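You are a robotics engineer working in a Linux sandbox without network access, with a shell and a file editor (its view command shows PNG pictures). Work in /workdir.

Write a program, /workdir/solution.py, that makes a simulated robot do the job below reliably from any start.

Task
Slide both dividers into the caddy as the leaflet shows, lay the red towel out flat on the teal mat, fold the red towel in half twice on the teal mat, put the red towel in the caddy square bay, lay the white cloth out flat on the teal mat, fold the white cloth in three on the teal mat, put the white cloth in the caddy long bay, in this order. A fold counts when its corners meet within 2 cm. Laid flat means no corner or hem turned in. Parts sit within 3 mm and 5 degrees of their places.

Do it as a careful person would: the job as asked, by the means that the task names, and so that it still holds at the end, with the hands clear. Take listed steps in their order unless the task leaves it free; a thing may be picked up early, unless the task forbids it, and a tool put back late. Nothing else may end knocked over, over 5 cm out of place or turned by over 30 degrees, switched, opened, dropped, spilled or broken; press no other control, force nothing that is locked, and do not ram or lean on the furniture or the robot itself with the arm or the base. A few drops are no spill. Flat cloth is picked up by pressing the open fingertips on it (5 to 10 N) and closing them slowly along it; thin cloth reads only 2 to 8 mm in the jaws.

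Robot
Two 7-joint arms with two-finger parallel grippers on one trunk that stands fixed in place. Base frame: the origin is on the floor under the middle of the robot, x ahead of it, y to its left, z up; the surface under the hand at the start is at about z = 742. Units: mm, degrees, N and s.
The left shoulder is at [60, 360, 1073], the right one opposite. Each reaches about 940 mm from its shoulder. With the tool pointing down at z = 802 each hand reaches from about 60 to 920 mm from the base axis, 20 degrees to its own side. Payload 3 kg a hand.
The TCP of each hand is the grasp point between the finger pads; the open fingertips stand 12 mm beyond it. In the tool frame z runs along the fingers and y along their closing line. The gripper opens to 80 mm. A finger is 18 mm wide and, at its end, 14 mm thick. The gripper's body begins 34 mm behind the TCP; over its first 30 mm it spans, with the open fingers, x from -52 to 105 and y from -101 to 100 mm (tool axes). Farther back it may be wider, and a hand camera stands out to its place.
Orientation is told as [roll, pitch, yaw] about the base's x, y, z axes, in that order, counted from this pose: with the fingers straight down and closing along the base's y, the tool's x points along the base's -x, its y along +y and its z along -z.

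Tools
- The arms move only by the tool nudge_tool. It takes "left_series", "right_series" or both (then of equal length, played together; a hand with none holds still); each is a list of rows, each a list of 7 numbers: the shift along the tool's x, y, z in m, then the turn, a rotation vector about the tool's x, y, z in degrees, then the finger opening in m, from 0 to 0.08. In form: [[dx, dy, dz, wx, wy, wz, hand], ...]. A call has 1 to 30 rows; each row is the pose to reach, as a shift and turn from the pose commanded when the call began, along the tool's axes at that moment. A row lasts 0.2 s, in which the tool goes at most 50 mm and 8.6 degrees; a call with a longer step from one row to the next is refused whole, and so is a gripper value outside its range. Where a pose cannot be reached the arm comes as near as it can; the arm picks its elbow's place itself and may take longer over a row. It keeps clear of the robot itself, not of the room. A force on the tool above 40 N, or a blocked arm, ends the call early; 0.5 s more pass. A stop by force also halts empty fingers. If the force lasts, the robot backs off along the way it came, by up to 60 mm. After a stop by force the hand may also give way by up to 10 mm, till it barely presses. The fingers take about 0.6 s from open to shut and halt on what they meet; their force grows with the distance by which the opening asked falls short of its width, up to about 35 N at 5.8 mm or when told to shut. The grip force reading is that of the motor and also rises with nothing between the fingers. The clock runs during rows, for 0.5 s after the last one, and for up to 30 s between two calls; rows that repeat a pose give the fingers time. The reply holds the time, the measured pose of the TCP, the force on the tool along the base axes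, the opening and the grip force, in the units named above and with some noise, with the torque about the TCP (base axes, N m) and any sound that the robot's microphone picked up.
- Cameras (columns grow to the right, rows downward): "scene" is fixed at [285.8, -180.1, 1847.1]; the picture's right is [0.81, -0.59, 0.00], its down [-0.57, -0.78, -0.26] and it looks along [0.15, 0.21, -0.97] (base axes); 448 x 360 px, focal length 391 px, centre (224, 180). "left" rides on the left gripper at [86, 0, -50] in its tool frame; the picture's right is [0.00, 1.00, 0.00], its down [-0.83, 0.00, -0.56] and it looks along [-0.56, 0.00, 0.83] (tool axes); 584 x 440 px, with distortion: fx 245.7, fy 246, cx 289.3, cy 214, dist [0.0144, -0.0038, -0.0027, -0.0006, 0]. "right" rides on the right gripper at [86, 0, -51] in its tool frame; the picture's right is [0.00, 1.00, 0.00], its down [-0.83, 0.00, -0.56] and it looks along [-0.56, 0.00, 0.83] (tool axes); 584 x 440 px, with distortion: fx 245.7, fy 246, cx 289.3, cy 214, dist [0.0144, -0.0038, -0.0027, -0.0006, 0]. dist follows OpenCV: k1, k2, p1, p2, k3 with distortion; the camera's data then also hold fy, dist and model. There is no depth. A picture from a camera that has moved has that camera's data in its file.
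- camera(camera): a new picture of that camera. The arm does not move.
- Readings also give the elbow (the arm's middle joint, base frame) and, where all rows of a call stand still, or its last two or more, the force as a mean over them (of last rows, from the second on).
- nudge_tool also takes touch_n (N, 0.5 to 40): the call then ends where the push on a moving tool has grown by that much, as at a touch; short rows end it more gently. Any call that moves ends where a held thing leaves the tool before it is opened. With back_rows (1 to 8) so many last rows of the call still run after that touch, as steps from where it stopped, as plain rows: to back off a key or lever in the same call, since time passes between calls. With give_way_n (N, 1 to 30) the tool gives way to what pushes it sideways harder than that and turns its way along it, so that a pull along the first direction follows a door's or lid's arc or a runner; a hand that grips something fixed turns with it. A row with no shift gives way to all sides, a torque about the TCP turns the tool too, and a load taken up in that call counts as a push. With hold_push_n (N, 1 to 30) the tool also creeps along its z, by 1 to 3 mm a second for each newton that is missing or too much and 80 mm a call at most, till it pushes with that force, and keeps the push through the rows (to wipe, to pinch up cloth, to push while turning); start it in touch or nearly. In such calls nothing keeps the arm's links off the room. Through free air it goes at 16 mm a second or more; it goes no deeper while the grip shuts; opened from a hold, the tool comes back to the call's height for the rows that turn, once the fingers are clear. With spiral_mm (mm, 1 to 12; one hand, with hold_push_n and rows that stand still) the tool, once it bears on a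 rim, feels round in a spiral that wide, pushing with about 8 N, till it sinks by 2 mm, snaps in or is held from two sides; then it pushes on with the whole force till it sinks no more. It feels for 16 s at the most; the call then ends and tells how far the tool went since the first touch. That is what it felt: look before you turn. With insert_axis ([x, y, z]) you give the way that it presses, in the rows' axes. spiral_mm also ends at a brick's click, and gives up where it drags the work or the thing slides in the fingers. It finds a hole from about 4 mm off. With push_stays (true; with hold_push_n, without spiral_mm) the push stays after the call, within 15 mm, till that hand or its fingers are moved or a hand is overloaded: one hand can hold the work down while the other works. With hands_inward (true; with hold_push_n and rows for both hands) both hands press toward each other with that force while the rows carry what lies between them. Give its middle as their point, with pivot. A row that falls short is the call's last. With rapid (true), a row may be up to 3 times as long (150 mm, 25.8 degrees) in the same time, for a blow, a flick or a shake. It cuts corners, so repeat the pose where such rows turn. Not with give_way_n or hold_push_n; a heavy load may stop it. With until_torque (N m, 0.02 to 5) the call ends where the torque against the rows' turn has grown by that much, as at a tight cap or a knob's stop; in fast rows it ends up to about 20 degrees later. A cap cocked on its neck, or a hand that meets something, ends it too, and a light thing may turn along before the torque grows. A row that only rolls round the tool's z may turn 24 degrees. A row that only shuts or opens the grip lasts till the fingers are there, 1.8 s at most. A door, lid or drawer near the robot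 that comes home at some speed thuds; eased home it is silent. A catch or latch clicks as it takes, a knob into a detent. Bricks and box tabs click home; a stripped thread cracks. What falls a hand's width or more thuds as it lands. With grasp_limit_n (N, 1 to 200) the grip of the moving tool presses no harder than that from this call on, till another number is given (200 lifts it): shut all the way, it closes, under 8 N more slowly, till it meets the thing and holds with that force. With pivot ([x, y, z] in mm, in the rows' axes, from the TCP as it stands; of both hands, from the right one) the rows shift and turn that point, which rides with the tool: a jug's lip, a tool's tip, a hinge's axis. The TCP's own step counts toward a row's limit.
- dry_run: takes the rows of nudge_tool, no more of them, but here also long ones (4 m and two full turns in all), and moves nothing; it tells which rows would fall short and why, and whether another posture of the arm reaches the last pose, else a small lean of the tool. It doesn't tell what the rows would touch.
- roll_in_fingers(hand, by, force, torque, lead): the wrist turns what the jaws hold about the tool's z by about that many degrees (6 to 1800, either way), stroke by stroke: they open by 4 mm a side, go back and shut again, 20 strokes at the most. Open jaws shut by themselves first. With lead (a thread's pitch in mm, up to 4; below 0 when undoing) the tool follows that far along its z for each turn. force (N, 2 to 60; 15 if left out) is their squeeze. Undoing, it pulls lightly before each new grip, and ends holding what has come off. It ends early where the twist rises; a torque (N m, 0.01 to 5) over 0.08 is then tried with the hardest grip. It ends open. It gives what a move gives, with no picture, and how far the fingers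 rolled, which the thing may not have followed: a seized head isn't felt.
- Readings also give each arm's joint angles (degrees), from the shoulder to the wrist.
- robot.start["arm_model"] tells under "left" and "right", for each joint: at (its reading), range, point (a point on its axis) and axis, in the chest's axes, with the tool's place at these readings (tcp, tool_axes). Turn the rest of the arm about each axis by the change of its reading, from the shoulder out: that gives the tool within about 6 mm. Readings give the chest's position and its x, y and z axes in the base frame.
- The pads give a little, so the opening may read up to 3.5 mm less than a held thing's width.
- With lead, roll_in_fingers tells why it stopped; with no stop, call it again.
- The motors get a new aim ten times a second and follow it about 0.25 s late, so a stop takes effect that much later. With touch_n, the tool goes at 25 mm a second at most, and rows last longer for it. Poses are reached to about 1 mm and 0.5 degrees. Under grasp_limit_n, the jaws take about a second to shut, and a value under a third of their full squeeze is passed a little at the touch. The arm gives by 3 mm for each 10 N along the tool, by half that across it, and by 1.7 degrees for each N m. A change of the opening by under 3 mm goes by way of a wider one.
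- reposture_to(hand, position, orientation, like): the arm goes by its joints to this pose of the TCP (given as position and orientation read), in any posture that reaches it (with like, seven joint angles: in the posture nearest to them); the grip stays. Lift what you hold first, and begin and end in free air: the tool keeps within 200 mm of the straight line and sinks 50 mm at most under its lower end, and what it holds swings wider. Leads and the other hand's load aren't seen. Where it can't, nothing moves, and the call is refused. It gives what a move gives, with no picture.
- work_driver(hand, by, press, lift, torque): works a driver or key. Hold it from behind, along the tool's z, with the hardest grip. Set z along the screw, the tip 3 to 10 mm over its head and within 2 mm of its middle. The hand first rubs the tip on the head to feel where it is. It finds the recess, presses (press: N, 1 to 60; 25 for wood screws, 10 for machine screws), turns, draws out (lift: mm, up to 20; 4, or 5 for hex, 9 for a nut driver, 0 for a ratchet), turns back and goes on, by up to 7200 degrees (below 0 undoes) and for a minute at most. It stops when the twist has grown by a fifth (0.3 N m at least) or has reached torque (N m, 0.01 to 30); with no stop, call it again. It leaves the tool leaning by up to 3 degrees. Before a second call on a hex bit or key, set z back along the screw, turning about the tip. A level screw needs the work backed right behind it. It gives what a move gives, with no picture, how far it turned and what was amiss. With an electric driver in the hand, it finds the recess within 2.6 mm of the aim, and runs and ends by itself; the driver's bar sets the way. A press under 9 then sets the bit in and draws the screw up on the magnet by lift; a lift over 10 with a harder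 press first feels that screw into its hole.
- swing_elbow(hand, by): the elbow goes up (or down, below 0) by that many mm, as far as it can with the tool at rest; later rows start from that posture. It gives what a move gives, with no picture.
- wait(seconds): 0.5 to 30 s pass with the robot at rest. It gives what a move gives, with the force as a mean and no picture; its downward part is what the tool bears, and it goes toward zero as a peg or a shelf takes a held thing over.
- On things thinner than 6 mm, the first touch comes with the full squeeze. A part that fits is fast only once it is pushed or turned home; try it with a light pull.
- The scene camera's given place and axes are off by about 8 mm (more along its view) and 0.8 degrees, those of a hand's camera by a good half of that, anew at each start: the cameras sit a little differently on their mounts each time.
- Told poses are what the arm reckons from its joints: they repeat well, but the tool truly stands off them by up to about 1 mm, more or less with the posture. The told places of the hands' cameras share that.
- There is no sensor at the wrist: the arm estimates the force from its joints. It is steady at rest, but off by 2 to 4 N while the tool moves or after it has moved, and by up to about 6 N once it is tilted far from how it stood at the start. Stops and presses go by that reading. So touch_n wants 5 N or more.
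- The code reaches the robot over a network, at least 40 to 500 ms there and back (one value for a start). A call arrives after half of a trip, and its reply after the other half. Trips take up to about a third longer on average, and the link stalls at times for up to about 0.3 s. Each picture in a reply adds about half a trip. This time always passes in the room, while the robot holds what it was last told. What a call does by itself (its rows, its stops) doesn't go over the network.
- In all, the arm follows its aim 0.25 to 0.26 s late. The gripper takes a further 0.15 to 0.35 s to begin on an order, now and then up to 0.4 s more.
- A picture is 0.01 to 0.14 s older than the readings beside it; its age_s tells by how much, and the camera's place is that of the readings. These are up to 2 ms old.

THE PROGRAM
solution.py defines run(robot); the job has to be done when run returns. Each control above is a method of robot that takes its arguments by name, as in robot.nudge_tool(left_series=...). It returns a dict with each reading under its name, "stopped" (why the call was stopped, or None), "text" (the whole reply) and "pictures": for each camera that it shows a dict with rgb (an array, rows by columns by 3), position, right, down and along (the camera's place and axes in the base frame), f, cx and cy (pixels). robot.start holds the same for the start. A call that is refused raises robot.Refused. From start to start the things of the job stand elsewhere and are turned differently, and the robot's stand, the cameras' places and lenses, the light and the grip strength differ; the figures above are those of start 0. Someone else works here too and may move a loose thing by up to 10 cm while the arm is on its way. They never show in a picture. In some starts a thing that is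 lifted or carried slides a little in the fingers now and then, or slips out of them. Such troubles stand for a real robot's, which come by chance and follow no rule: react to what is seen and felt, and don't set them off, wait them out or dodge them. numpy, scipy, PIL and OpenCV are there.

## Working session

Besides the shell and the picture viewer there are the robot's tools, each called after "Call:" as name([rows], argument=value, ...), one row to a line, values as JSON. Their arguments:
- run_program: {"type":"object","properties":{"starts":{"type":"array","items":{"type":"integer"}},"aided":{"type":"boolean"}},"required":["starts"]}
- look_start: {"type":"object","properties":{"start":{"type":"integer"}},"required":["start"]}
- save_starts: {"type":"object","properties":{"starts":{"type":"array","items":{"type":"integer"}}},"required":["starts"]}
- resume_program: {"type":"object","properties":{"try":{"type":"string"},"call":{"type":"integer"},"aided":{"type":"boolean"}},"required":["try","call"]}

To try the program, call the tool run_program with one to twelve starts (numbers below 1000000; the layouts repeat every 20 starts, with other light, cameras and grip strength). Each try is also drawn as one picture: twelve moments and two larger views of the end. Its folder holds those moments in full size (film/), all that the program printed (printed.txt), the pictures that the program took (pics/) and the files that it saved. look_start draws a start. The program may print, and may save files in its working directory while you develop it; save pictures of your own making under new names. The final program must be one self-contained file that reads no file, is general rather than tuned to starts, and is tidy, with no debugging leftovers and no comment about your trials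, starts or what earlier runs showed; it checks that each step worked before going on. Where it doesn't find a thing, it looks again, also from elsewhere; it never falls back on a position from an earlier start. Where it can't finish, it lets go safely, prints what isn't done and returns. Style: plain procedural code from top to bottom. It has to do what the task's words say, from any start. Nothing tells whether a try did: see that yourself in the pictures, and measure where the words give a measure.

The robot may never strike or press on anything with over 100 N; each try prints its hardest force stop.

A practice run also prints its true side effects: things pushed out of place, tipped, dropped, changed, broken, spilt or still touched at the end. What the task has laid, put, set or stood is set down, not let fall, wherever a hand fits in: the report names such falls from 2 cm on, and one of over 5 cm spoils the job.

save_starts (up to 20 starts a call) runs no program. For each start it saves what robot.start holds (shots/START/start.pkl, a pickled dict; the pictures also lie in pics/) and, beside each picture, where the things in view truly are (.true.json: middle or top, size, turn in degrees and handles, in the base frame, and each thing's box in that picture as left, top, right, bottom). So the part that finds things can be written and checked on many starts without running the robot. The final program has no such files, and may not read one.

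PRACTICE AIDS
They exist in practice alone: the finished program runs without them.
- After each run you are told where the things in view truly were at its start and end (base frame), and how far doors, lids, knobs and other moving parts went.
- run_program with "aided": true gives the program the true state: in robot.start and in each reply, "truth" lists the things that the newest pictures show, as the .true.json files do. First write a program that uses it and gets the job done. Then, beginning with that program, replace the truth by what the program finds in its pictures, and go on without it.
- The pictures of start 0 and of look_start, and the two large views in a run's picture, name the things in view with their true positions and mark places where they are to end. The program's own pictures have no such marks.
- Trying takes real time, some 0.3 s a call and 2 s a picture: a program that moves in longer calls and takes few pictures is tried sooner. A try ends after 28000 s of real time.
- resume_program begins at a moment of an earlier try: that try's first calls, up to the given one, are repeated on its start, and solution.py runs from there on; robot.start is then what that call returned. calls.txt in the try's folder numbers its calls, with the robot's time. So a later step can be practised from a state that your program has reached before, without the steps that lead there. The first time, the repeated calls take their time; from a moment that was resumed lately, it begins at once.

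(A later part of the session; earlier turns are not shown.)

Call:
run_program(starts=[0,2,3,4,5,6,7,8,9,10,11,13], aided=true)

```text
start 0: the program ran to its end; ended at 274 s after 105 calls; force stops 0; side effects: wipe towel is still touched; picture: runs/021_start0/film.png
truly, at the start (base frame, mm): long divider middle [510.0, 476.0, 769.0], turned -90.0 degrees; short divider middle [510.0, 417.0, 769.0], turned -90.0 degrees; red towel middle [449.0, 309.0, 756.0], its own corners [[382.0, 377.0, 753.0], [386.0, 242.0, 742.0], [508.0, 230.0, 749.0], [533.0, 359.0, 741.0]], 31% lying open; teal mat top [525.0, 40.0, 742.0], turned -90.0 degrees; caddy square bay top [457.0, -232.0, 744.0], turned -90.0 degrees; white cloth middle [624.0, 300.0, 755.0], its own corners [[575.0, 381.0, 741.0], [577.0, 242.0, 741.0], [705.0, 211.0, 741.0], [681.0, 391.0, 741.0]], 36% lying open; caddy long bay top [510.0, -382.0, 744.0], turned -90.0 degrees; caddy middle [510.0, -295.0, 760.0], turned -90.0 degrees; leaflet middle [883.0, -29.0, 873.0], turned -98.0 degrees
truly, at the end (base frame, mm): long divider middle [510.0, -316.0, 769.0], turned -90.0 degrees; short divider middle [555.0, -232.0, 769.0], turned -180.0 degrees; red towel middle [433.0, 119.0, 752.0], its own corners [[384.0, 189.0, 743.0], [390.0, 175.0, 752.0], [385.0, 182.0, 768.0], [368.0, 172.0, 743.0]], 27% lying open; teal mat top [525.0, 40.0, 742.0], turned -90.0 degrees; caddy square bay top [457.0, -232.0, 744.0], turned -90.0 degrees; white cloth middle [624.0, 300.0, 755.0], its own corners [[575.0, 381.0, 741.0], [577.0, 242.0, 741.0], [705.0, 211.0, 741.0], [681.0, 391.0, 741.0]], 36% lying open; caddy long bay top [510.0, -382.0, 744.0], turned -90.0 degrees
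FAILED a hand did not get to its place

start 2: the program ran to its end; ended at 273 s after 121 calls; force stops 0; side effects: none; picture: runs/021_start2/film.png
truly, at the start (base frame, mm): long divider middle [510.0, 476.0, 769.0], turned -90.0 degrees; short divider middle [510.0, 417.0, 769.0], turned -90.0 degrees; red towel middle [449.0, 310.0, 756.0], its own corners [[382.0, 377.0, 753.0], [386.0, 243.0, 742.0], [508.0, 230.0, 749.0], [533.0, 359.0, 741.0]], 31% lying open; teal mat top [525.0, 40.0, 742.0], turned -90.0 degrees; caddy square bay top [458.0, -232.0, 744.0], turned -90.0 degrees; white cloth middle [624.0, 300.0, 755.0], its own corners [[575.0, 381.0, 741.0], [577.0, 242.0, 741.0], [705.0, 212.0, 741.0], [681.0, 391.0, 741.0]], 36% lying open; caddy long bay top [510.0, -382.0, 744.0], turned -90.0 degrees; caddy middle [510.0, -295.0, 760.0], turned -90.0 degrees
truly, at the end (base frame, mm): long divider middle [510.0, -315.0, 769.0], turned -90.0 degrees; short divider middle [555.0, -233.0, 769.0], turned -180.0 degrees; red towel middle [460.0, -237.0, 754.0], its own corners [[407.0, -177.0, 746.0], [402.0, -183.0, 763.0], [404.0, -166.0, 749.0], [425.0, -177.0, 746.0]], 28% lying open; teal mat top [525.0, 40.0, 742.0], turned -90.0 degrees; caddy square bay top [457.0, -232.0, 744.0], turned -90.0 degrees; white cloth middle [624.0, 300.0, 755.0], its own corners [[575.0, 381.0, 741.0], [577.0, 242.0, 741.0], [705.0, 212.0, 741.0], [681.0, 391.0, 741.0]], 36% lying open; caddy long bay top [510.0, -382.0, 744.0], turned -90.0 degrees; caddy middle [510.0, -295.0, 760.0], turned -90.0 degrees; leaflet middle [861.0, 28.0, 873.0], turned -104.0 degrees

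start 3: the program ran to its end; ended at 231 s after 118 calls; force stops 0; side effects: none; picture: runs/021_start3/film.png
truly, at the start (base frame, mm): long divider middle [510.0, 476.0, 769.0], turned -90.0 degrees; short divider middle [510.0, 417.0, 769.0], turned -90.0 degrees; red towel middle [449.0, 309.0, 756.0], its own corners [[382.0, 377.0, 753.0], [386.0, 242.0, 742.0], [508.0, 230.0, 749.0], [533.0, 359.0, 741.0]], 31% lying open; teal mat top [525.0, 40.0, 742.0], turned -90.0 degrees; caddy square bay top [457.0, -232.0, 744.0], turned -90.0 degrees; white cloth middle [624.0, 300.0, 755.0], its own corners [[575.0, 381.0, 741.0], [577.0, 242.0, 741.0], [705.0, 211.0, 741.0], [681.0, 391.0, 741.0]], 36% lying open; caddy long bay top [510.0, -382.0, 744.0], turned -90.0 degrees; caddy middle [510.0, -295.0, 760.0], turned -90.0 degrees; leaflet middle [865.0, 2.0, 873.0], turned -102.0 degrees; stock carton middle [915.0, 500.0, 795.0], turned -94.0 degrees
truly, at the end (base frame, mm): long divider middle [511.0, -318.0, 786.0], turned -90.0 degrees; short divider middle [556.0, -232.0, 788.0], turned -180.0 degrees; red towel middle [449.0, 309.0, 756.0], its own corners [[382.0, 377.0, 753.0], [386.0, 242.0, 742.0], [508.0, 230.0, 749.0], [533.0, 359.0, 741.0]], 31% lying open; teal mat top [525.0, 40.0, 742.0], turned -90.0 degrees; caddy square bay top [459.0, -233.0, 744.0], turned -90.0 degrees; white cloth middle [625.0, 299.0, 754.0], its own corners [[575.0, 381.0, 741.0], [576.0, 241.0, 741.0], [709.0, 198.0, 741.0], [679.0, 394.0, 741.0]], 40% lying open; caddy long bay top [511.0, -383.0, 744.0], turned -90.0 degrees; caddy middle [511.0, -296.0, 760.0], turned -90.0 degrees; stock carton middle [915.0, 500.0, 795.0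], turned -94.0 degrees; leaflet middle [865.0, 2.0, 873.0], turned -102.0 degrees
white cloth: the fingers did not catch the cloth
white cloth: the fingers did not catch the cloth
white cloth: the fingers did not catch the cloth
white cloth: the fingers did not catch the cloth
white cloth: the fingers did not catch the cloth
white cloth: the fingers did not catch the cloth
white cloth: the fingers did not catch the cloth
FAILED the white cloth does not lie flat

start 4: the program ran to its end; ended at 199 s after 82 calls; force stops 0; side effects: none; picture: runs/021_start4/film.png
truly, at the start (base frame, mm): long divider middle [510.0, 476.0, 769.0], turned -90.0 degrees; short divider middle [510.0, 417.0, 769.0], turned -90.0 degrees; red towel middle [449.0, 310.0, 756.0], its own corners [[382.0, 377.0, 753.0], [386.0, 243.0, 742.0], [508.0, 230.0, 749.0], [533.0, 359.0, 741.0]], 31% lying open; teal mat top [525.0, 40.0, 742.0], turned -90.0 degrees; caddy square bay top [458.0, -232.0, 744.0], turned -90.0 degrees; white cloth middle [624.0, 300.0, 755.0], its own corners [[575.0, 381.0, 741.0], [577.0, 242.0, 741.0], [705.0, 212.0, 741.0], [681.0, 391.0, 741.0]], 36% lying open; caddy long bay top [510.0, -382.0, 744.0], turned -90.0 degrees; caddy middle [510.0, -295.0, 760.0], turned -90.0 degrees
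truly, at the end (base frame, mm): long divider middle [510.0, -315.0, 769.0], turned -90.0 degrees; short divider middle [555.0, -232.0, 769.0], turned 180.0 degrees; red towel middle [514.0, 49.0, 744.0], its own corners [[390.0, 178.0, 754.0], [388.0, -77.0, 743.0], [636.0, -71.0, 745.0], [628.0, 178.0, 746.0]], 95% lying open; teal mat top [525.0, 40.0, 742.0], turned -90.0 degrees; caddy square bay top [458.0, -232.0, 744.0], turned -90.0 degrees; white cloth middle [624.0, 300.0, 755.0], its own corners [[575.0, 381.0, 741.0], [577.0, 242.0, 741.0], [705.0, 212.0, 741.0], [681.0, 391.0, 741.0]], 36% lying open; caddy long bay top [510.0, -382.0, 744.0], turned -90.0 degrees; leaflet middle [881.0, -134.0, 873.0], turned -95.0 degrees; caddy middle [510.0, -295.0, 760.0], turned -90.0 degrees
FAILED the fingers did not catch the cloth

start 5: the program ran to its end; ended at 257 s after 119 calls; force stops 0; side effects: none; picture: runs/021_start5/film.png
truly, at the start (base frame, mm): long divider middle [510.0, 476.0, 769.0], turned -90.0 degrees; short divider middle [510.0, 417.0, 769.0], turned -90.0 degrees; red towel middle [449.0, 310.0, 756.0], its own corners [[382.0, 377.0, 753.0], [386.0, 243.0, 742.0], [508.0, 230.0, 749.0], [533.0, 359.0, 741.0]], 31% lying open; teal mat top [525.0, 40.0, 742.0], turned -90.0 degrees; caddy square bay top [458.0, -232.0, 744.0], turned -90.0 degrees; white cloth middle [624.0, 300.0, 755.0], its own corners [[575.0, 381.0, 741.0], [577.0, 242.0, 741.0], [705.0, 212.0, 741.0], [681.0, 391.0, 741.0]], 36% lying open; caddy long bay top [510.0, -382.0, 744.0], turned -90.0 degrees; caddy middle [510.0, -295.0, 760.0], turned -90.0 degrees; leaflet middle [880.0, 42.0, 873.0], turned -87.0 degrees
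truly, at the end (base frame, mm): long divider middle [510.0, -315.0, 769.0], turned -90.0 degrees; short divider middle [555.0, -232.0, 769.0], turned 180.0 degrees; red towel middle [449.0, 310.0, 756.0], its own corners [[382.0, 377.0, 753.0], [386.0, 243.0, 742.0], [508.0, 230.0, 749.0], [533.0, 359.0, 741.0]], 31% lying open; teal mat top [525.0, 40.0, 742.0], turned -90.0 degrees; caddy square bay top [458.0, -232.0, 744.0], turned -90.0 degrees; white cloth middle [633.0, 301.0, 752.0], its own corners [[573.0, 389.0, 741.0], [575.0, 240.0, 741.0], [713.0, 187.0, 741.0], [670.0, 411.0, 741.0]], 47% lying open; caddy long bay top [510.0, -382.0, 744.0], turned -90.0 degrees; caddy middle [510.0, -295.0, 760.0], turned -90.0 degrees; stock carton middle [915.0, 500.0, 795.0], turned -94.0 degrees; leaflet middle [880.0, 42.0, 873.0], turned -87.0 degrees
white cloth: the fingers did not catch the cloth
white cloth: the fingers did not catch the cloth
white cloth: the fingers did not catch the cloth
white cloth: the fingers did not catch the cloth
white cloth: the fingers did not catch the cloth
white cloth: the fingers did not catch the cloth
white cloth: the fingers did not catch the cloth
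FAILED the white cloth does not lie flat

start 6: the program ran to its end; ended at 386 s after 158 calls; force stops 0; side effects: none; picture: runs/021_start6/film.png
truly, at the start (base frame, mm): long divider middle [510.0, 476.0, 769.0], turned -90.0 degrees; short divider middle [510.0, 417.0, 769.0], turned -90.0 degrees; red towel middle [449.0, 309.0, 756.0], its own corners [[382.0, 377.0, 753.0], [386.0, 242.0, 742.0], [508.0, 230.0, 749.0], [533.0, 359.0, 741.0]], 31% lying open; teal mat top [525.0, 40.0, 742.0], turned -90.0 degrees; caddy square bay top [457.0, -232.0, 744.0], turned -90.0 degrees; white cloth middle [624.0, 300.0, 755.0], its own corners [[575.0, 381.0, 741.0], [577.0, 242.0, 741.0], [705.0, 211.0, 741.0], [681.0, 391.0, 741.0]], 36% lying open; caddy long bay top [510.0, -382.0, 744.0], turned -90.0 degrees; leaflet middle [825.0, 55.0, 873.0], turned -90.0 degrees; caddy middle [510.0, -295.0, 760.0], turned -90.0 degrees
truly, at the end (base frame, mm): long divider middle [509.0, -316.0, 769.0], turned -90.0 degrees; short divider middle [555.0, -232.0, 769.0], turned 180.0 degrees; red towel middle [520.0, 54.0, 744.0], its own corners [[404.0, 183.0, 758.0], [402.0, -58.0, 743.0], [642.0, -73.0, 752.0], [645.0, 182.0, 746.0]], 100% lying open; teal mat top [525.0, 40.0, 742.0], turned -90.0 degrees; caddy square bay top [457.0, -232.0, 744.0], turned -90.0 degrees; white cloth middle [624.0, 300.0, 755.0], its own corners [[575.0, 381.0, 741.0], [577.0, 242.0, 741.0], [705.0, 211.0, 741.0], [681.0, 391.0, 741.0]], 36% lying open; caddy long bay top [510.0, -382.0, 744.0], turned -90.0 degrees; leaflet middle [825.0, 55.0, 873.0], turned -90.0 degrees; caddy middle [510.0, -295.0, 760.0], turned -90.0 degrees
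red towel: the fingers did not catch the cloth
FAILED the red towel does not lie flat

start 7: the program ran to its end; ended at 365 s after 140 calls; force stops 2, the hardest at 40 N; side effects: none; picture: runs/021_start7/film.png
truly, at the start (base frame, mm): long divider middle [510.0, 476.0, 769.0], turned -90.0 degrees; short divider middle [510.0, 417.0, 769.0], turned -90.0 degrees; red towel middle [449.0, 309.0, 756.0], its own corners [[382.0, 377.0, 753.0], [386.0, 242.0, 742.0], [508.0, 230.0, 749.0], [533.0, 359.0, 741.0]], 31% lying open; teal mat top [525.0, 40.0, 742.0], turned -90.0 degrees; caddy square bay top [457.0, -232.0, 744.0], turned -90.0 degrees; white cloth middle [624.0, 300.0, 755.0], its own corners [[575.0, 381.0, 741.0], [577.0, 242.0, 741.0], [705.0, 211.0, 741.0], [681.0, 391.0, 741.0]], 36% lying open; caddy long bay top [510.0, -382.0, 744.0], turned -90.0 degrees; caddy middle [510.0, -295.0, 760.0], turned -90.0 degrees; leaflet middle [831.0, -100.0, 873.0], turned -90.0 degrees
truly, at the end (base frame, mm): long divider middle [510.0, -315.0, 769.0], turned -90.0 degrees; short divider middle [555.0, -232.0, 769.0], turned -180.0 degrees; red towel middle [449.0, 309.0, 756.0], its own corners [[382.0, 377.0, 753.0], [386.0, 242.0, 742.0], [508.0, 230.0, 749.0], [533.0, 359.0, 741.0]], 31% lying open; teal mat top [525.0, 40.0, 742.0], turned -90.0 degrees; caddy square bay top [457.0, -232.0, 744.0], turned -90.0 degrees; white cloth middle [465.0, 17.0, 748.0], its own corners [[385.0, 163.0, 744.0], [405.0, -14.0, 743.0], [412.0, -54.0, 759.0], [609.0, 46.0, 743.0]], 57% lying open; caddy long bay top [510.0, -382.0, 744.0], turned -90.0 degrees; caddy middle [510.0, -295.0, 760.0], turned -90.0 degrees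; leaflet middle [831.0, -100.0, 873.0], turned -90.0 degrees
white cloth: the fingers did not catch the cloth
white cloth: the fingers did not catch the cloth
FAILED the white cloth does not lie flat

start 8: the program ran to its end; ended at 359 s after 147 calls; force stops 2, the hardest at 40 N; side effects: none; picture: runs/021_start8/film.png
truly, at the start (base frame, mm): long divider middle [510.0, 476.0, 769.0], turned -90.0 degrees; short divider middle [510.0, 417.0, 769.0], turned -90.0 degrees; red towel middle [449.0, 310.0, 756.0], its own corners [[382.0, 377.0, 753.0], [386.0, 243.0, 742.0], [508.0, 230.0, 749.0], [533.0, 359.0, 741.0]], 31% lying open; teal mat top [525.0, 40.0, 742.0], turned -90.0 degrees; caddy square bay top [458.0, -232.0, 744.0], turned -90.0 degrees; white cloth middle [624.0, 300.0, 755.0], its own corners [[575.0, 381.0, 741.0], [577.0, 242.0, 741.0], [705.0, 212.0, 741.0], [681.0, 391.0, 741.0]], 36% lying open; caddy long bay top [510.0, -382.0, 744.0], turned -90.0 degrees; caddy middle [510.0, -295.0, 760.0], turned -90.0 degrees
truly, at the end (base frame, mm): long divider middle [511.0, -316.0, 769.0], turned -90.0 degrees; short divider middle [511.0, 417.0, 769.0], turned -90.0 degrees; red towel middle [534.0, 36.0, 749.0], its own corners [[383.0, 136.0, 749.0], [470.0, -78.0, 743.0], [632.0, -67.0, 757.0], [639.0, 175.0, 743.0]], 79% lying open; teal mat top [525.0, 40.0, 742.0], turned -90.0 degrees; caddy square bay top [457.0, -232.0, 744.0], turned -90.0 degrees; white cloth middle [624.0, 300.0, 755.0], its own corners [[575.0, 381.0, 741.0], [577.0, 242.0, 741.0], [705.0, 212.0, 741.0], [681.0, 391.0, 741.0]], 36% lying open; caddy long bay top [510.0, -382.0, 744.0], turned -90.0 degrees;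 caddy middle [510.0, -295.0, 760.0], turned -90.0 degrees; leaflet middle [836.0, -9.0, 873.0], turned -96.0 degrees
red towel: the fingers did not catch the cloth
red towel: the fingers did not catch the cloth
FAILED the red towel does not lie flat

start 9: the program ran to its end; ended at 245 s after 121 calls; force stops 0; side effects: none; picture: runs/021_start9/film.png
truly, at the start (base frame, mm): long divider middle [510.0, 476.0, 769.0], turned -90.0 degrees; short divider middle [510.0, 417.0, 769.0], turned -90.0 degrees; red towel middle [449.0, 309.0, 756.0], its own corners [[382.0, 377.0, 753.0], [386.0, 242.0, 742.0], [508.0, 230.0, 749.0], [533.0, 359.0, 741.0]], 31% lying open; teal mat top [525.0, 40.0, 742.0], turned -90.0 degrees; caddy square bay top [457.0, -232.0, 744.0], turned -90.0 degrees; white cloth middle [624.0, 300.0, 755.0], its own corners [[575.0, 381.0, 741.0], [577.0, 242.0, 741.0], [705.0, 211.0, 741.0], [681.0, 391.0, 741.0]], 36% lying open; caddy long bay top [510.0, -382.0, 744.0], turned -90.0 degrees; leaflet middle [867.0, -61.0, 873.0], turned -94.0 degrees; caddy middle [510.0, -295.0, 760.0], turned -90.0 degrees
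truly, at the end (base frame, mm): long divider middle [510.0, -315.0, 769.0], turned -90.0 degrees; short divider middle [555.0, -233.0, 769.0], turned 180.0 degrees; red towel middle [449.0, 309.0, 756.0], its own corners [[382.0, 377.0, 753.0], [386.0, 242.0, 742.0], [508.0, 230.0, 749.0], [533.0, 359.0, 741.0]], 31% lying open; teal mat top [525.0, 40.0, 742.0], turned -90.0 degrees; caddy square bay top [457.0, -232.0, 744.0], turned -90.0 degrees; white cloth middle [634.0, 298.0, 752.0], its own corners [[576.0, 386.0, 741.0], [575.0, 240.0, 741.0], [718.0, 185.0, 741.0], [669.0, 406.0, 741.0]], 47% lying open; caddy long bay top [510.0, -382.0, 744.0], turned -90.0 degrees; stock carton middle [915.0, 500.0, 795.0], turned -94.0 degrees; caddy middle [510.0, -295.0, 760.0], turned -90.0 degrees; leaflet middle [867.0, -61.0, 873.0], turned -94.0 degrees
white cloth: the fingers did not catch the cloth
white cloth: the fingers did not catch the cloth
white cloth: the fingers did not catch the cloth
white cloth: the fingers did not catch the cloth
white cloth: the fingers did not catch the cloth
white cloth: the fingers did not catch the cloth
white cloth: the fingers did not catch the cloth
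FAILED the white cloth does not lie flat

start 10: the program ran to its end; ended at 381 s after 153 calls; force stops 7, the hardest at 40 N; side effects: none; picture: runs/021_start10/film.png
truly, at the start (base frame, mm): long divider middle [510.0, 476.0, 769.0], turned -90.0 degrees; short divider middle [510.0, 417.0, 769.0], turned -90.0 degrees; red towel middle [449.0, 309.0, 756.0], its own corners [[382.0, 377.0, 753.0], [386.0, 242.0, 742.0], [508.0, 230.0, 749.0], [533.0, 359.0, 741.0]], 31% lying open; teal mat top [525.0, 40.0, 742.0], turned -90.0 degrees; caddy square bay top [457.0, -232.0, 744.0], turned -90.0 degrees; white cloth middle [624.0, 300.0, 755.0], its own corners [[575.0, 381.0, 741.0], [577.0, 242.0, 741.0], [705.0, 211.0, 741.0], [681.0, 391.0, 741.0]], 36% lying open; caddy long bay top [510.0, -382.0, 744.0], turned -90.0 degrees; caddy middle [510.0, -295.0, 760.0], turned -90.0 degrees; stock carton middle [915.0, 500.0, 795.0], turned -94.0 degrees
truly, at the end (base frame, mm): long divider middle [510.0, -316.0, 769.0], turned -90.0 degrees; short divider middle [556.0, -233.0, 769.0], turned -180.0 degrees; red towel middle [506.0, 56.0, 745.0], its own corners [[376.0, 184.0, 751.0], [377.0, -70.0, 743.0], [634.0, -59.0, 744.0], [627.0, 179.0, 744.0]], 95% lying open; teal mat top [525.0, 40.0, 742.0], turned -90.0 degrees; caddy square bay top [457.0, -232.0, 744.0], turned -90.0 degrees; white cloth middle [624.0, 300.0, 755.0], its own corners [[575.0, 381.0, 741.0], [577.0, 242.0, 741.0], [705.0, 211.0, 741.0], [681.0, 391.0, 741.0]], 36% lying open; caddy long bay top [510.0, -382.0, 744.0], turned -90.0 degrees; caddy middle [510.0, -295.0, 760.0], turned -90.0 degrees; leaflet middle [810.0, -96.0, 873.0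], turned -100.0 degrees
red towel: the cloth slipped out of the fingers
red towel: the fingers did not catch the cloth
red towel: the fingers did not catch the cloth
red towel: the fingers did not catch the cloth
red towel: the fingers did not catch the cloth
FAILED the red towel does not lie flat

start 11: the program ran to its end; ended at 293 s after 123 calls; force stops 0; side effects: none; picture: runs/021_start11/film.png
truly, at the start (base frame, mm): long divider middle [510.0, 476.0, 769.0], turned -90.0 degrees; short divider middle [510.0, 417.0, 769.0], turned -90.0 degrees; red towel middle [449.0, 310.0, 756.0], its own corners [[382.0, 377.0, 753.0], [386.0, 243.0, 742.0], [508.0, 230.0, 749.0], [533.0, 359.0, 741.0]], 31% lying open; teal mat top [525.0, 40.0, 742.0], turned -90.0 degrees; caddy square bay top [458.0, -232.0, 744.0], turned -90.0 degrees; white cloth middle [624.0, 300.0, 755.0], its own corners [[575.0, 381.0, 741.0], [577.0, 242.0, 741.0], [705.0, 212.0, 741.0], [681.0, 391.0, 741.0]], 36% lying open; caddy long bay top [510.0, -382.0, 744.0], turned -90.0 degrees; caddy middle [510.0, -295.0, 760.0], turned -90.0 degrees
truly, at the end (base frame, mm): long divider middle [510.0, -316.0, 769.0], turned -90.0 degrees; short divider middle [555.0, -232.0, 769.0], turned -180.0 degrees; red towel middle [449.0, 310.0, 756.0], its own corners [[382.0, 377.0, 753.0], [386.0, 243.0, 742.0], [508.0, 230.0, 749.0], [533.0, 359.0, 741.0]], 31% lying open; teal mat top [525.0, 40.0, 742.0], turned -90.0 degrees; caddy square bay top [458.0, -232.0, 744.0], turned -90.0 degrees; white cloth middle [593.0, 32.0, 751.0], its own corners [[678.0, 117.0, 743.0], [558.0, 128.0, 748.0], [578.0, -117.0, 748.0], [659.0, -5.0, 775.0]],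 43% lying open; caddy long bay top [510.0, -382.0, 744.0], turned -90.0 degrees; leaflet middle [816.0, -131.0, 873.0], turned -101.0 degrees; caddy middle [510.0, -295.0, 760.0], turned -90.0 degrees
white cloth: the fingers did not catch the cloth
white cloth: the fingers did not catch the cloth
white cloth: the fingers did not catch the cloth
white cloth: the fingers did not catch the cloth
white cloth: the fingers did not catch the cloth
FAILED the white cloth does not lie flat

start 13: the program ran to its end; ended at 196 s after 104 calls; force stops 0; side effects: none; picture: runs/021_start13/film.png
truly, at the start (base frame, mm): long divider middle [510.0, 476.0, 769.0], turned -90.0 degrees; short divider middle [510.0, 417.0, 769.0], turned -90.0 degrees; red towel middle [449.0, 310.0, 756.0], its own corners [[382.0, 377.0, 753.0], [386.0, 243.0, 742.0], [508.0, 230.0, 749.0], [533.0, 359.0, 741.0]], 31% lying open; teal mat top [525.0, 40.0, 742.0], turned -90.0 degrees; caddy square bay top [458.0, -232.0, 744.0], turned -90.0 degrees; white cloth middle [624.0, 300.0, 755.0], its own corners [[575.0, 381.0, 741.0], [577.0, 242.0, 741.0], [705.0, 212.0, 741.0], [681.0, 391.0, 741.0]], 36% lying open; caddy long bay top [510.0, -382.0, 744.0], turned -90.0 degrees; leaflet middle [813.0, -125.0, 873.0], turned -96.0 degrees; caddy middle [510.0, -295.0, 760.0], turned -90.0 degrees
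truly, at the end (base frame, mm): long divider middle [512.0, -317.0, 769.0], turned -90.0 degrees; short divider middle [556.0, -233.0, 769.0], turned -180.0 degrees; red towel middle [449.0, 310.0, 756.0], its own corners [[382.0, 377.0, 753.0], [386.0, 243.0, 742.0], [508.0, 230.0, 749.0], [533.0, 359.0, 741.0]], 31% lying open; teal mat top [525.0, 40.0, 742.0], turned -90.0 degrees; caddy square bay top [459.0, -233.0, 744.0], turned -90.0 degrees; white cloth middle [598.0, 47.0, 750.0], its own corners [[605.0, 203.0, 742.0], [546.0, 89.0, 743.0], [586.0, -113.0, 752.0], [740.0, 88.0, 741.0]], 61% lying open; caddy long bay top [512.0, -383.0, 744.0], turned -90.0 degrees; caddy middle [512.0, -296.0, 760.0], turned -90.0 degrees; leaflet middle [813.0, -125.0, 873.0], turned -96.0 degrees
white cloth: the fingers did not catch the cloth
white cloth: the fingers did not catch the cloth
white cloth: the fingers did not catch the cloth
FAILED the white cloth is not seen whole
```

```bash
cd /workdir; S=140 C=9 python3 dev/sheet.py 21 0 2 4 6 8 10; cp v/a.png v/b.png;  S=140 C=9 python3 dev/sheet.py 21 3 5 7 9 11 13
```

```text
(no output)
```

View /workdir/v/b.png

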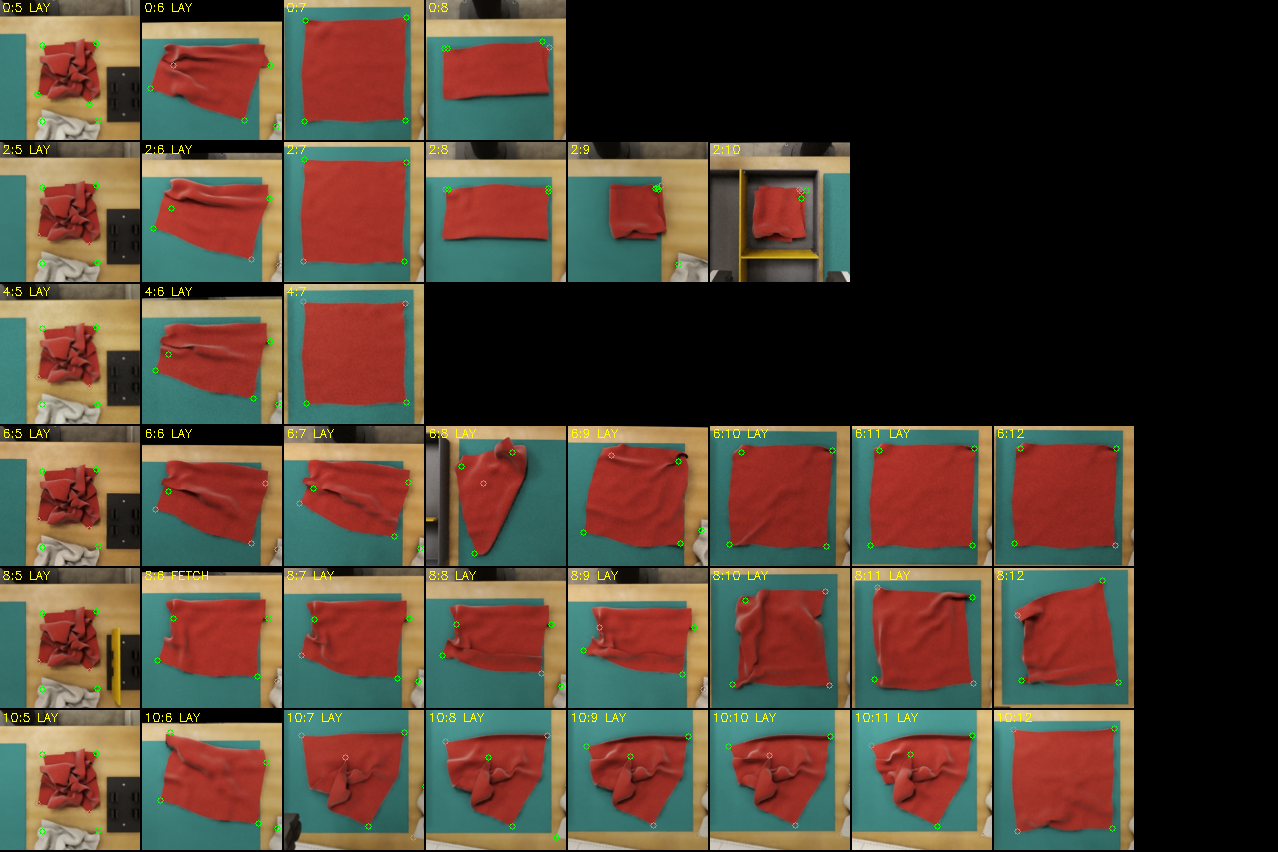

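View /workdir/v/a.png

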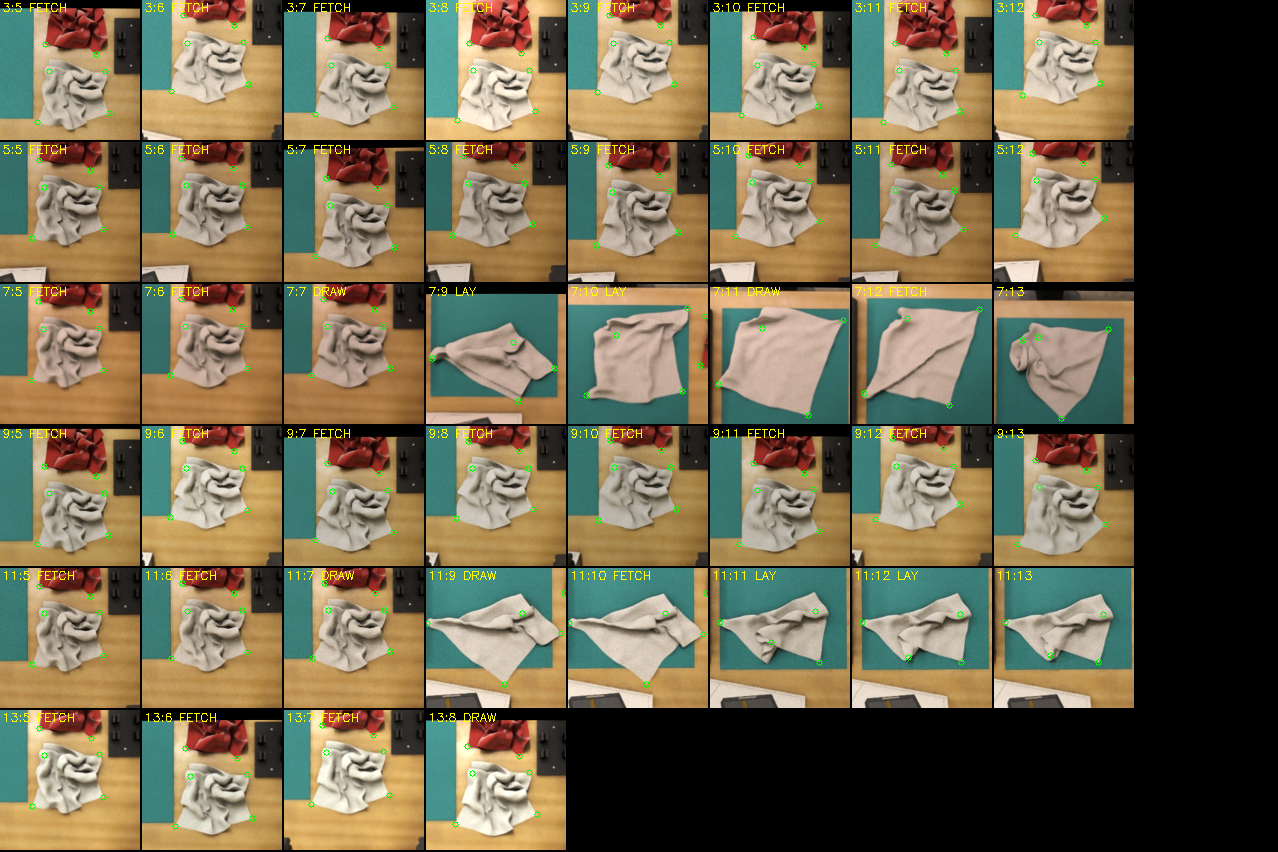

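```bash
cd /workdir
for s in 0 2 4 6 10 5 11; do echo == $s; grep -E "pinched|raised|JOLT|LAY|FETCH|gap [0-9.]*$" runs/021_start$s/log.txt | sed -E 's/stopped in row/ROW/; s/\(the readings.*//; s/; the comm.*//' | cut -c1-215 | head -24; done
```

```text
== 0
[79|104] LAY [415.0, 362.5] [422.8, 256.6] 3.4 6.5 False
[110|204] pinched l: [417.1, 362.1, 755.0] [0.6, 0.5, -86.8] F[0.5, -0.7, 8.8] w4.0 g9.2 r: [423.6, 259.4, 756.0] [-0.3, -13.1, 93.5] F[0.5, 1.1, 8.0] w9.4 g27.3 
[112|213] raised 3.6 4.6
[126|274] gap 231.4
[155|354] LAY [533.1, 153.0] [464.2, -52.6] -18.2 -0.7 True
[173|384] pinched l: [537.2, 151.6, 756.4] [-1.5, 0.1, -108.0] F[5.9, -3.8, 9.0] w6.6 g15.2 r: [467.0, -52.7, 756.5] [1.5, -0.4, 71.8] F[5.1, -0.7, 8.6] w8.4 g32.8 
[175|391] raised 2.4 2.0
[182|410] gap 223.3
[220|482] pinched l: [616.8, 165.3, 755.4] [-1.1, -0.1, -90.8] F[6.2, -1.6, 8.6] w1.8 g35.1 r: [620.0, -51.4, 756.0] [1.8, -0.2, 89.6] F[4.8, 3.2, 8.7] w1.6 g34.9 
[222|487] raised 1.8 1.6
[258|554] pinched r: [437.8, -39.5, 756.5] [3.2, 0.0, 2.4] F[-5.2, -5.3, 20.6] w4.4 g4.7 
[260|561] raised 2.4
== 2
[71|94] LAY [416.5, 366.3] [422.7, 257.2] 2.7 6.5 False
[88|134] pinched l: [416.6, 366.5, 755.5] [0.0, 0.1, -87.3] F[-0.9, -0.2, 6.3] w2.5 g23.8 r: [423.9, 260.1, 756.0] [-0.3, -13.1, 92.9] F[-0.5, 1.3, 8.1] w10.1 g22.3 
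[90|141] raised 2.5 9.4
[103|193] gap 233.3
[128|257] LAY [539.1, 162.7] [469.5, -51.0] -17.7 -0.2 True
[143|282] pinched l: [542.2, 162.4, 757.5] [-2.0, 0.4, -107.6] F[4.7, -1.1, 6.1] w6.8 g12.0 r: [473.6, -50.7, 757.0] [1.7, 0.0, 72.2] F[5.8, -1.3, 6.7] w7.9 g14.9 
[145|286] raised 2.9 3.6
[150|301] gap 221.7
[183|366] pinched l: [628.7, 167.6, 756.1] [-1.6, -0.3, -91.2] F[5.8, 0.0, 7.1] w1.8 g24.2 r: [626.3, -50.8, 756.5] [1.9, 0.1, 88.7] F[2.6, 2.1, 5.1] w5.0 g4.2 
[185|371] raised 1.8 1.4
[219|447] pinched r: [430.2, -34.7, 756.4] [2.6, 0.2, 0.2] F[0.3, -4.0, 7.1] w6.5 g8.6 
[221|455] raised 4.3
[254|522] pinched r: [442.1, 95.2, 757.0] [2.8, -0.2, 3.5] F[0.1, -4.2, 6.4] w3.6 g24.3 
[256|528] raised 3.2
== 4
[74|102] LAY [417.2, 365.5] [424.8, 257.4] 3.3 7.2 False
[98|171] pinched l: [417.4, 365.1, 755.6] [0.5, 0.3, -86.7] F[-0.4, -2.6, 7.9] w3.0 g6.4 r: [425.8, 261.0, 757.1] [0.0, -12.7, 92.8] F[-1.3, -1.1, 9.1] w5.0 g6.3 
[100|179] raised 3.0 4.0
[114|237] gap 233.4
[137|300] LAY [535.0, 169.8] [475.3, -45.1] -15.1 1.2 True
[154|328] pinched l: [539.2, 169.4, 757.2] [-1.5, 0.4, -105.2] F[7.4, -2.9, 10.0] w7.0 g14.5 r: [476.7, -41.5, 758.4] [2.1, -0.8, 74.7] F[1.3, 5.8, 11.0] w2.0 g26.5 
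[156|334] raised 2.5 2.0
[162|353] gap 220.1
[193|415] pinched l: [618.3, 162.0, 756.5] [-1.8, 0.1, -88.9] F[7.2, -1.5, 7.3] w2.0 g9.6 r: [620.6, -53.4, 756.3] [1.6, -0.4, 90.8] F[5.0, 1.8, 7.9] w0.0 g21.0 
[195|419] raised 2.0 0.0
== 6
[68|89] LAY [416.6, 364.5] [422.3, 257.5] 2.4 7.6 False
[91|155] pinched l: [417.8, 364.3, 755.5] [0.0, 0.0, -87.9] F[-1.8, -0.3, 7.4] w2.7 g19.3 r: [422.4, 259.3, 755.6] [-0.2, -13.1, 92.5] F[0.1, 1.5, 6.4] w3.3 g23.4 
[93|164] raised 2.7 3.3
[107|223] gap 226.7
[137|298] LAY [539.6, 165.3] [460.2, -42.3] -20.3 0.7 True
[151|321] pinched l: [542.9, 164.9, 756.4] [-2.1, -0.1, -110.0] F[4.4, -3.5, 6.4] w0.0 g29.4 r: [461.9, -41.9, 756.6] [2.1, -0.1, 69.4] F[4.4, -0.7, 8.0] w4.2 g6.6 
[152|326] raised 0.0 1.2
[164|347] LAY [525.5, 167.9] [450.7, -36.5] -20.5 4.5 True
[180|374] pinched l: [527.5, 167.0, 756.2] [-2.0, 0.1, -110.9] F[1.7, -1.2, 7.4] w1.2 g0.8 r: [451.7, -36.8, 755.6] [1.8, -0.5, 69.3] F[1.4, -1.0, 5.0] w2.4 g14.8 
[181|379] raised 0.9 2.4
[187|396] gap 234.9
[205|431] LAY [388.4, 13.4] [448.1, -101.3] 28.8 8.6 False
[218|459] JOLT l: [390.9, 13.6, 759.2] [0.0, -0.2, -61.0] F[0.1, -0.3, 2.9] w22.8 g0.9 r: [449.3, -99.6, 758.1] [-0.5, -12.8, 119.2] F[-1.3, 1.7, 4.8] w22.2 g0.3 ROW 11 (left hand): the held thing left the tool
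[229|500] pinched l: [388.7, 11.8, 758.9] [-0.2, 0.1, -61.4] F[-0.6, 0.3, 6.2] w11.4 g37.8 r: [447.5, -101.8, 757.7] [0.1, -13.1, 118.8] F[-1.5, 0.3, 6.4] w2.4 g15.4 
[230|508] raised 10.5 2.4
[239|537] gap 163.9
[266|592] LAY [593.8, 183.1] [563.3, -34.7] -8.1 2.0 True
[280|611] pinched l: [593.7, 183.3, 756.5] [-2.2, -0.1, -98.3] F[1.3, -0.3, 5.5] w2.1 g4.5 r: [563.0, -34.4, 755.5] [2.4, -0.3, 81.5] F[0.5, -0.5, 4.0] w1.8 g37.9 
[282|615] raised 2.1 1.8
[287|627] gap 220.1
[305|655] LAY [626.6, 158.9] [623.6, -54.2] -0.6 4.7 True
[318|671] pinched l: [629.0, 159.7, 756.2] [-1.6, -0.3, -90.5] F[4.9, -0.1, 6.9] w1.8 g25.7 r: [624.6, -54.0, 755.1] [2.0, -0.1, 89.5] F[2.0, -0.6, 7.1] w1.8 g24.3 
[320|675] raised 1.8 1.8
[327|689] gap 220.7
== 10
[74|102] LAY [416.4, 363.0] [423.5, 257.4] 3.1 6.9 False
[98|170] pinched l: [416.8, 362.7, 755.2] [0.0, 0.3, -87.0] F[-1.7, 0.9, 6.6] w3.1 g6.2 r: [424.3, 259.3, 756.6] [-0.4, -13.0, 93.5] F[1.8, -1.4, 7.2] w11.3 g29.3 
[100|178] raised 2.9 7.3
[114|235] gap 231.9
[138|303] LAY [543.7, 181.3] [491.0, -32.3] -13.5 0.2 True
[154|328] pinched l: [546.6, 181.0, 755.8] [-1.9, -0.3, -103.7] F[4.6, -1.5, 7.4] w6.3 g6.3 r: [494.5, -32.6, 758.2] [2.0, -0.6, 76.4] F[4.4, -1.3, 8.4] w7.1 g10.9 
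[156|332] raised 1.3 1.9
[162|359] gap 222.6
[193|448] LAY [464.5, 170.6] [470.6, -51.4] 1.6 5.3 True
[206|470] JOLT l: [453.0, 169.9, 755.6] [2.3, 0.1, -88.5] F[-1.5, -0.3, -0.6] w21.0 g2.2 r: [458.1, -50.6, 755.8] [-1.9, 0.3, 91.5] F[-1.8, -0.5, 3.3] w16.6 g0.0 ROW 10 (left hand): the force on the tool passed its 
[210|478] JOLT l: [461.4, 170.3, 756.2] [1.8, 0.1, -88.6] F[-3.0, 0.3, -0.1] w1.9 g30.7 r: [468.0, -51.7, 756.5] [-2.3, 0.2, 91.5] F[-0.8, 1.0, 2.2] w0.0 g24.1 ROW 12 (left hand): the force on the tool passed its li
[211|482] JOLT l: [463.0, 170.0, 756.4] [1.9, 0.1, -88.6] F[-1.0, 0.8, -1.1] w1.9 g31.4 r: [469.5, -51.0, 756.5] [-2.3, 0.2, 91.5] F[-0.7, 0.3, 2.9] w0.0 g24.3 ROW 3 (left hand): the force on the tool passed its lim
[214|493] pinched l: [464.9, 170.6, 755.8] [1.9, 0.1, -88.6] F[0.8, 1.6, 2.3] w1.9 g30.6 r: [470.9, -51.4, 756.0] [-2.2, 0.1, 91.6] F[-1.6, 1.8, 5.3] w0.0 g24.0 
[216|498] raised 1.9 0.0
[230|519] LAY [469.3, 170.6] [486.1, -50.0] 4.5 7.4 True
[242|541] JOLT l: [467.2, 171.4, 755.7] [2.1, 0.1, -85.7] F[-2.3, 1.1, 2.2] w2.1 g8.0 r: [484.3, -51.2, 756.5] [-2.3, -0.1, 94.5] F[-0.8, 1.6, 1.4] w0.0 g24.4 ROW 15 (left hand): the force on the tool passed its lim
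[244|546] JOLT l: [469.2, 170.7, 756.9] [2.1, 0.0, -85.7] F[-0.4, 0.7, 0.2] w2.1 g8.4 r: [485.4, -49.9, 756.1] [-2.3, -0.1, 94.5] F[-0.6, -0.3, 1.0] w0.0 g23.8 ROW 3 (left hand): the force on the tool passed its lim
[247|557] pinched l: [469.3, 170.4, 755.4] [2.1, 0.1, -85.8] F[-6.5, 1.3, 12.0] w2.1 g9.1 r: [486.2, -50.1, 755.8] [-2.3, -0.2, 94.4] F[-1.7, 0.4, 4.6] w0.0 g24.1 
[249|562] raised 2.1 0.0
[262|579] LAY [635.6, 98.6] [546.5, -20.0] -35.0 7.8 False
[288|631] pinched l: [637.1, 97.7, 756.1] [0.2, 1.4, -124.8] F[-0.4, 0.8, 8.2] w0.0 g1.5 r: [547.3, -20.0, 757.1] [-0.5, -9.0, 54.9] F[0.0, -1.2, 7.0] w2.1 g5.3 
[290|638] raised 0.0 2.1
[303|658] LAY [637.2, 97.5] [542.8, -16.2] -36.3 8.2 False
[324|692] pinched l: [638.2, 97.0, 755.9] [0.2, 1.7, -126.9] F[0.0, 0.5, 6.2] w0.0 g24.3 r: [543.4, -15.5, 757.0] [-0.3, -8.8, 53.7] F[0.8, 0.3, 8.6] w2.1 g30.7 
== 5
[72|92] FETCH [704.2, 211.5] [638.1, 153.6] left 90
[86|116] pinched l: [689.1, 240.1, 754.0] [1.9, -0.3, -0.3] F[1.0, -2.5, 8.6] w0.0 g1.3 
[88|121] raised 0.0
[99|140] FETCH [697.1, 206.3] [638.3, 157.1] left 90
[112|164] pinched l: [682.4, 238.3, 753.8] [2.1, -0.2, -0.2] F[0.4, -2.0, 7.3] w0.0 g1.0 
[114|169] raised 0.0
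[125|187] FETCH [701.0, 203.4] [637.8, 163.2] left 90
[139|206] pinched l: [686.2, 234.8, 753.9] [2.1, -0.5, 0.1] F[-1.3, -2.7, 9.1] w0.0 g1.5 
[141|211] raised 0.0
[151|229] FETCH [703.8, 202.7] [636.1, 165.2] left 90
[165|246] pinched l: [689.2, 233.1, 753.9] [2.7, -0.5, -0.1] F[0.7, -2.0, 9.8] w1.5 g0.5 
[167|250] raised 0.0
[178|267] FETCH [706.9, 200.8] [634.1, 168.1] left 90
[191|285] pinched l: [692.3, 231.2, 753.9] [1.9, 0.0, -0.1] F[0.4, -3.1, 8.3] w0.0 g18.3 
[194|289] raised 0.0
[204|304] FETCH [710.8, 198.2] [632.4, 170.2] left 90
[218|324] pinched l: [696.4, 226.9, 753.9] [1.8, -0.2, 0.0] F[0.3, -1.4, 8.3] w0.0 g18.1 
[220|328] raised 0.0
[231|344] FETCH [714.4, 200.6] [628.3, 172.5] left 90
[244|362] pinched l: [698.7, 222.1, 753.9] [1.8, -0.3, -0.3] F[-1.4, -2.4, 8.9] w0.0 g17.7 
[246|366] raised 0.0
== 11
[75|103] FETCH [706.1, 212.4] [619.1, 158.8] left 90
[88|127] pinched l: [691.0, 237.2, 755.3] [2.2, -0.1, 0.3] F[0.6, -2.0, 6.4] w2.0 g0.7 
[90|132] raised 0.0
[101|150] FETCH [696.2, 202.9] [638.9, 155.1] left 90
[114|175] pinched l: [680.6, 230.5, 755.0] [2.0, -0.3, 0.6] F[0.1, -2.2, 6.4] w0.0 g0.8 
[116|180] raised 0.0
[145|240] pinched l: [673.3, 236.4, 756.0] [-0.3, 7.9, -74.8] F[0.2, 1.0, 6.6] w2.0 g33.3 
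[147|247] raised 2.0
[176|305] pinched l: [674.7, 91.1, 758.0] [0.1, 7.9, 26.2] F[0.1, 1.7, 6.6] w0.0 g25.8 
[178|309] raised 0.0
[189|325] FETCH [700.8, 103.6] [631.9, -17.0] left 270
[202|346] pinched l: [684.7, 94.7, 756.6] [-2.0, -0.4, 0.2] F[-1.0, 4.8, 8.3] w1.7 g5.2 
[204|352] raised 1.7
[212|377] LAY [632.0, 120.0] [634.3, -5.5] 2.3 8.7 False
[232|426] pinched l: [633.1, 120.1, 756.7] [0.1, -0.1, -87.9] F[1.2, 2.2, 6.3] w0.0 g25.8 r: [634.0, -3.4, 757.8] [-0.4, -13.3, 92.6] F[-0.9, 1.0, 8.0] w2.3 g28.6 
[234|434] raised 0.0 2.3
[252|472] LAY [633.7, 123.6] [629.4, -12.4] -0.5 7.4 False
[278|523] pinched l: [634.0, 123.4, 756.8] [0.2, 0.0, -90.3] F[0.1, 0.5, 5.9] w0.0 g3.9 r: [629.3, -10.0, 757.5] [-0.1, -12.4, 89.1] F[0.3, 0.3, 7.4] w5.0 g10.0 
[280|528] raised 0.0 4.6
```

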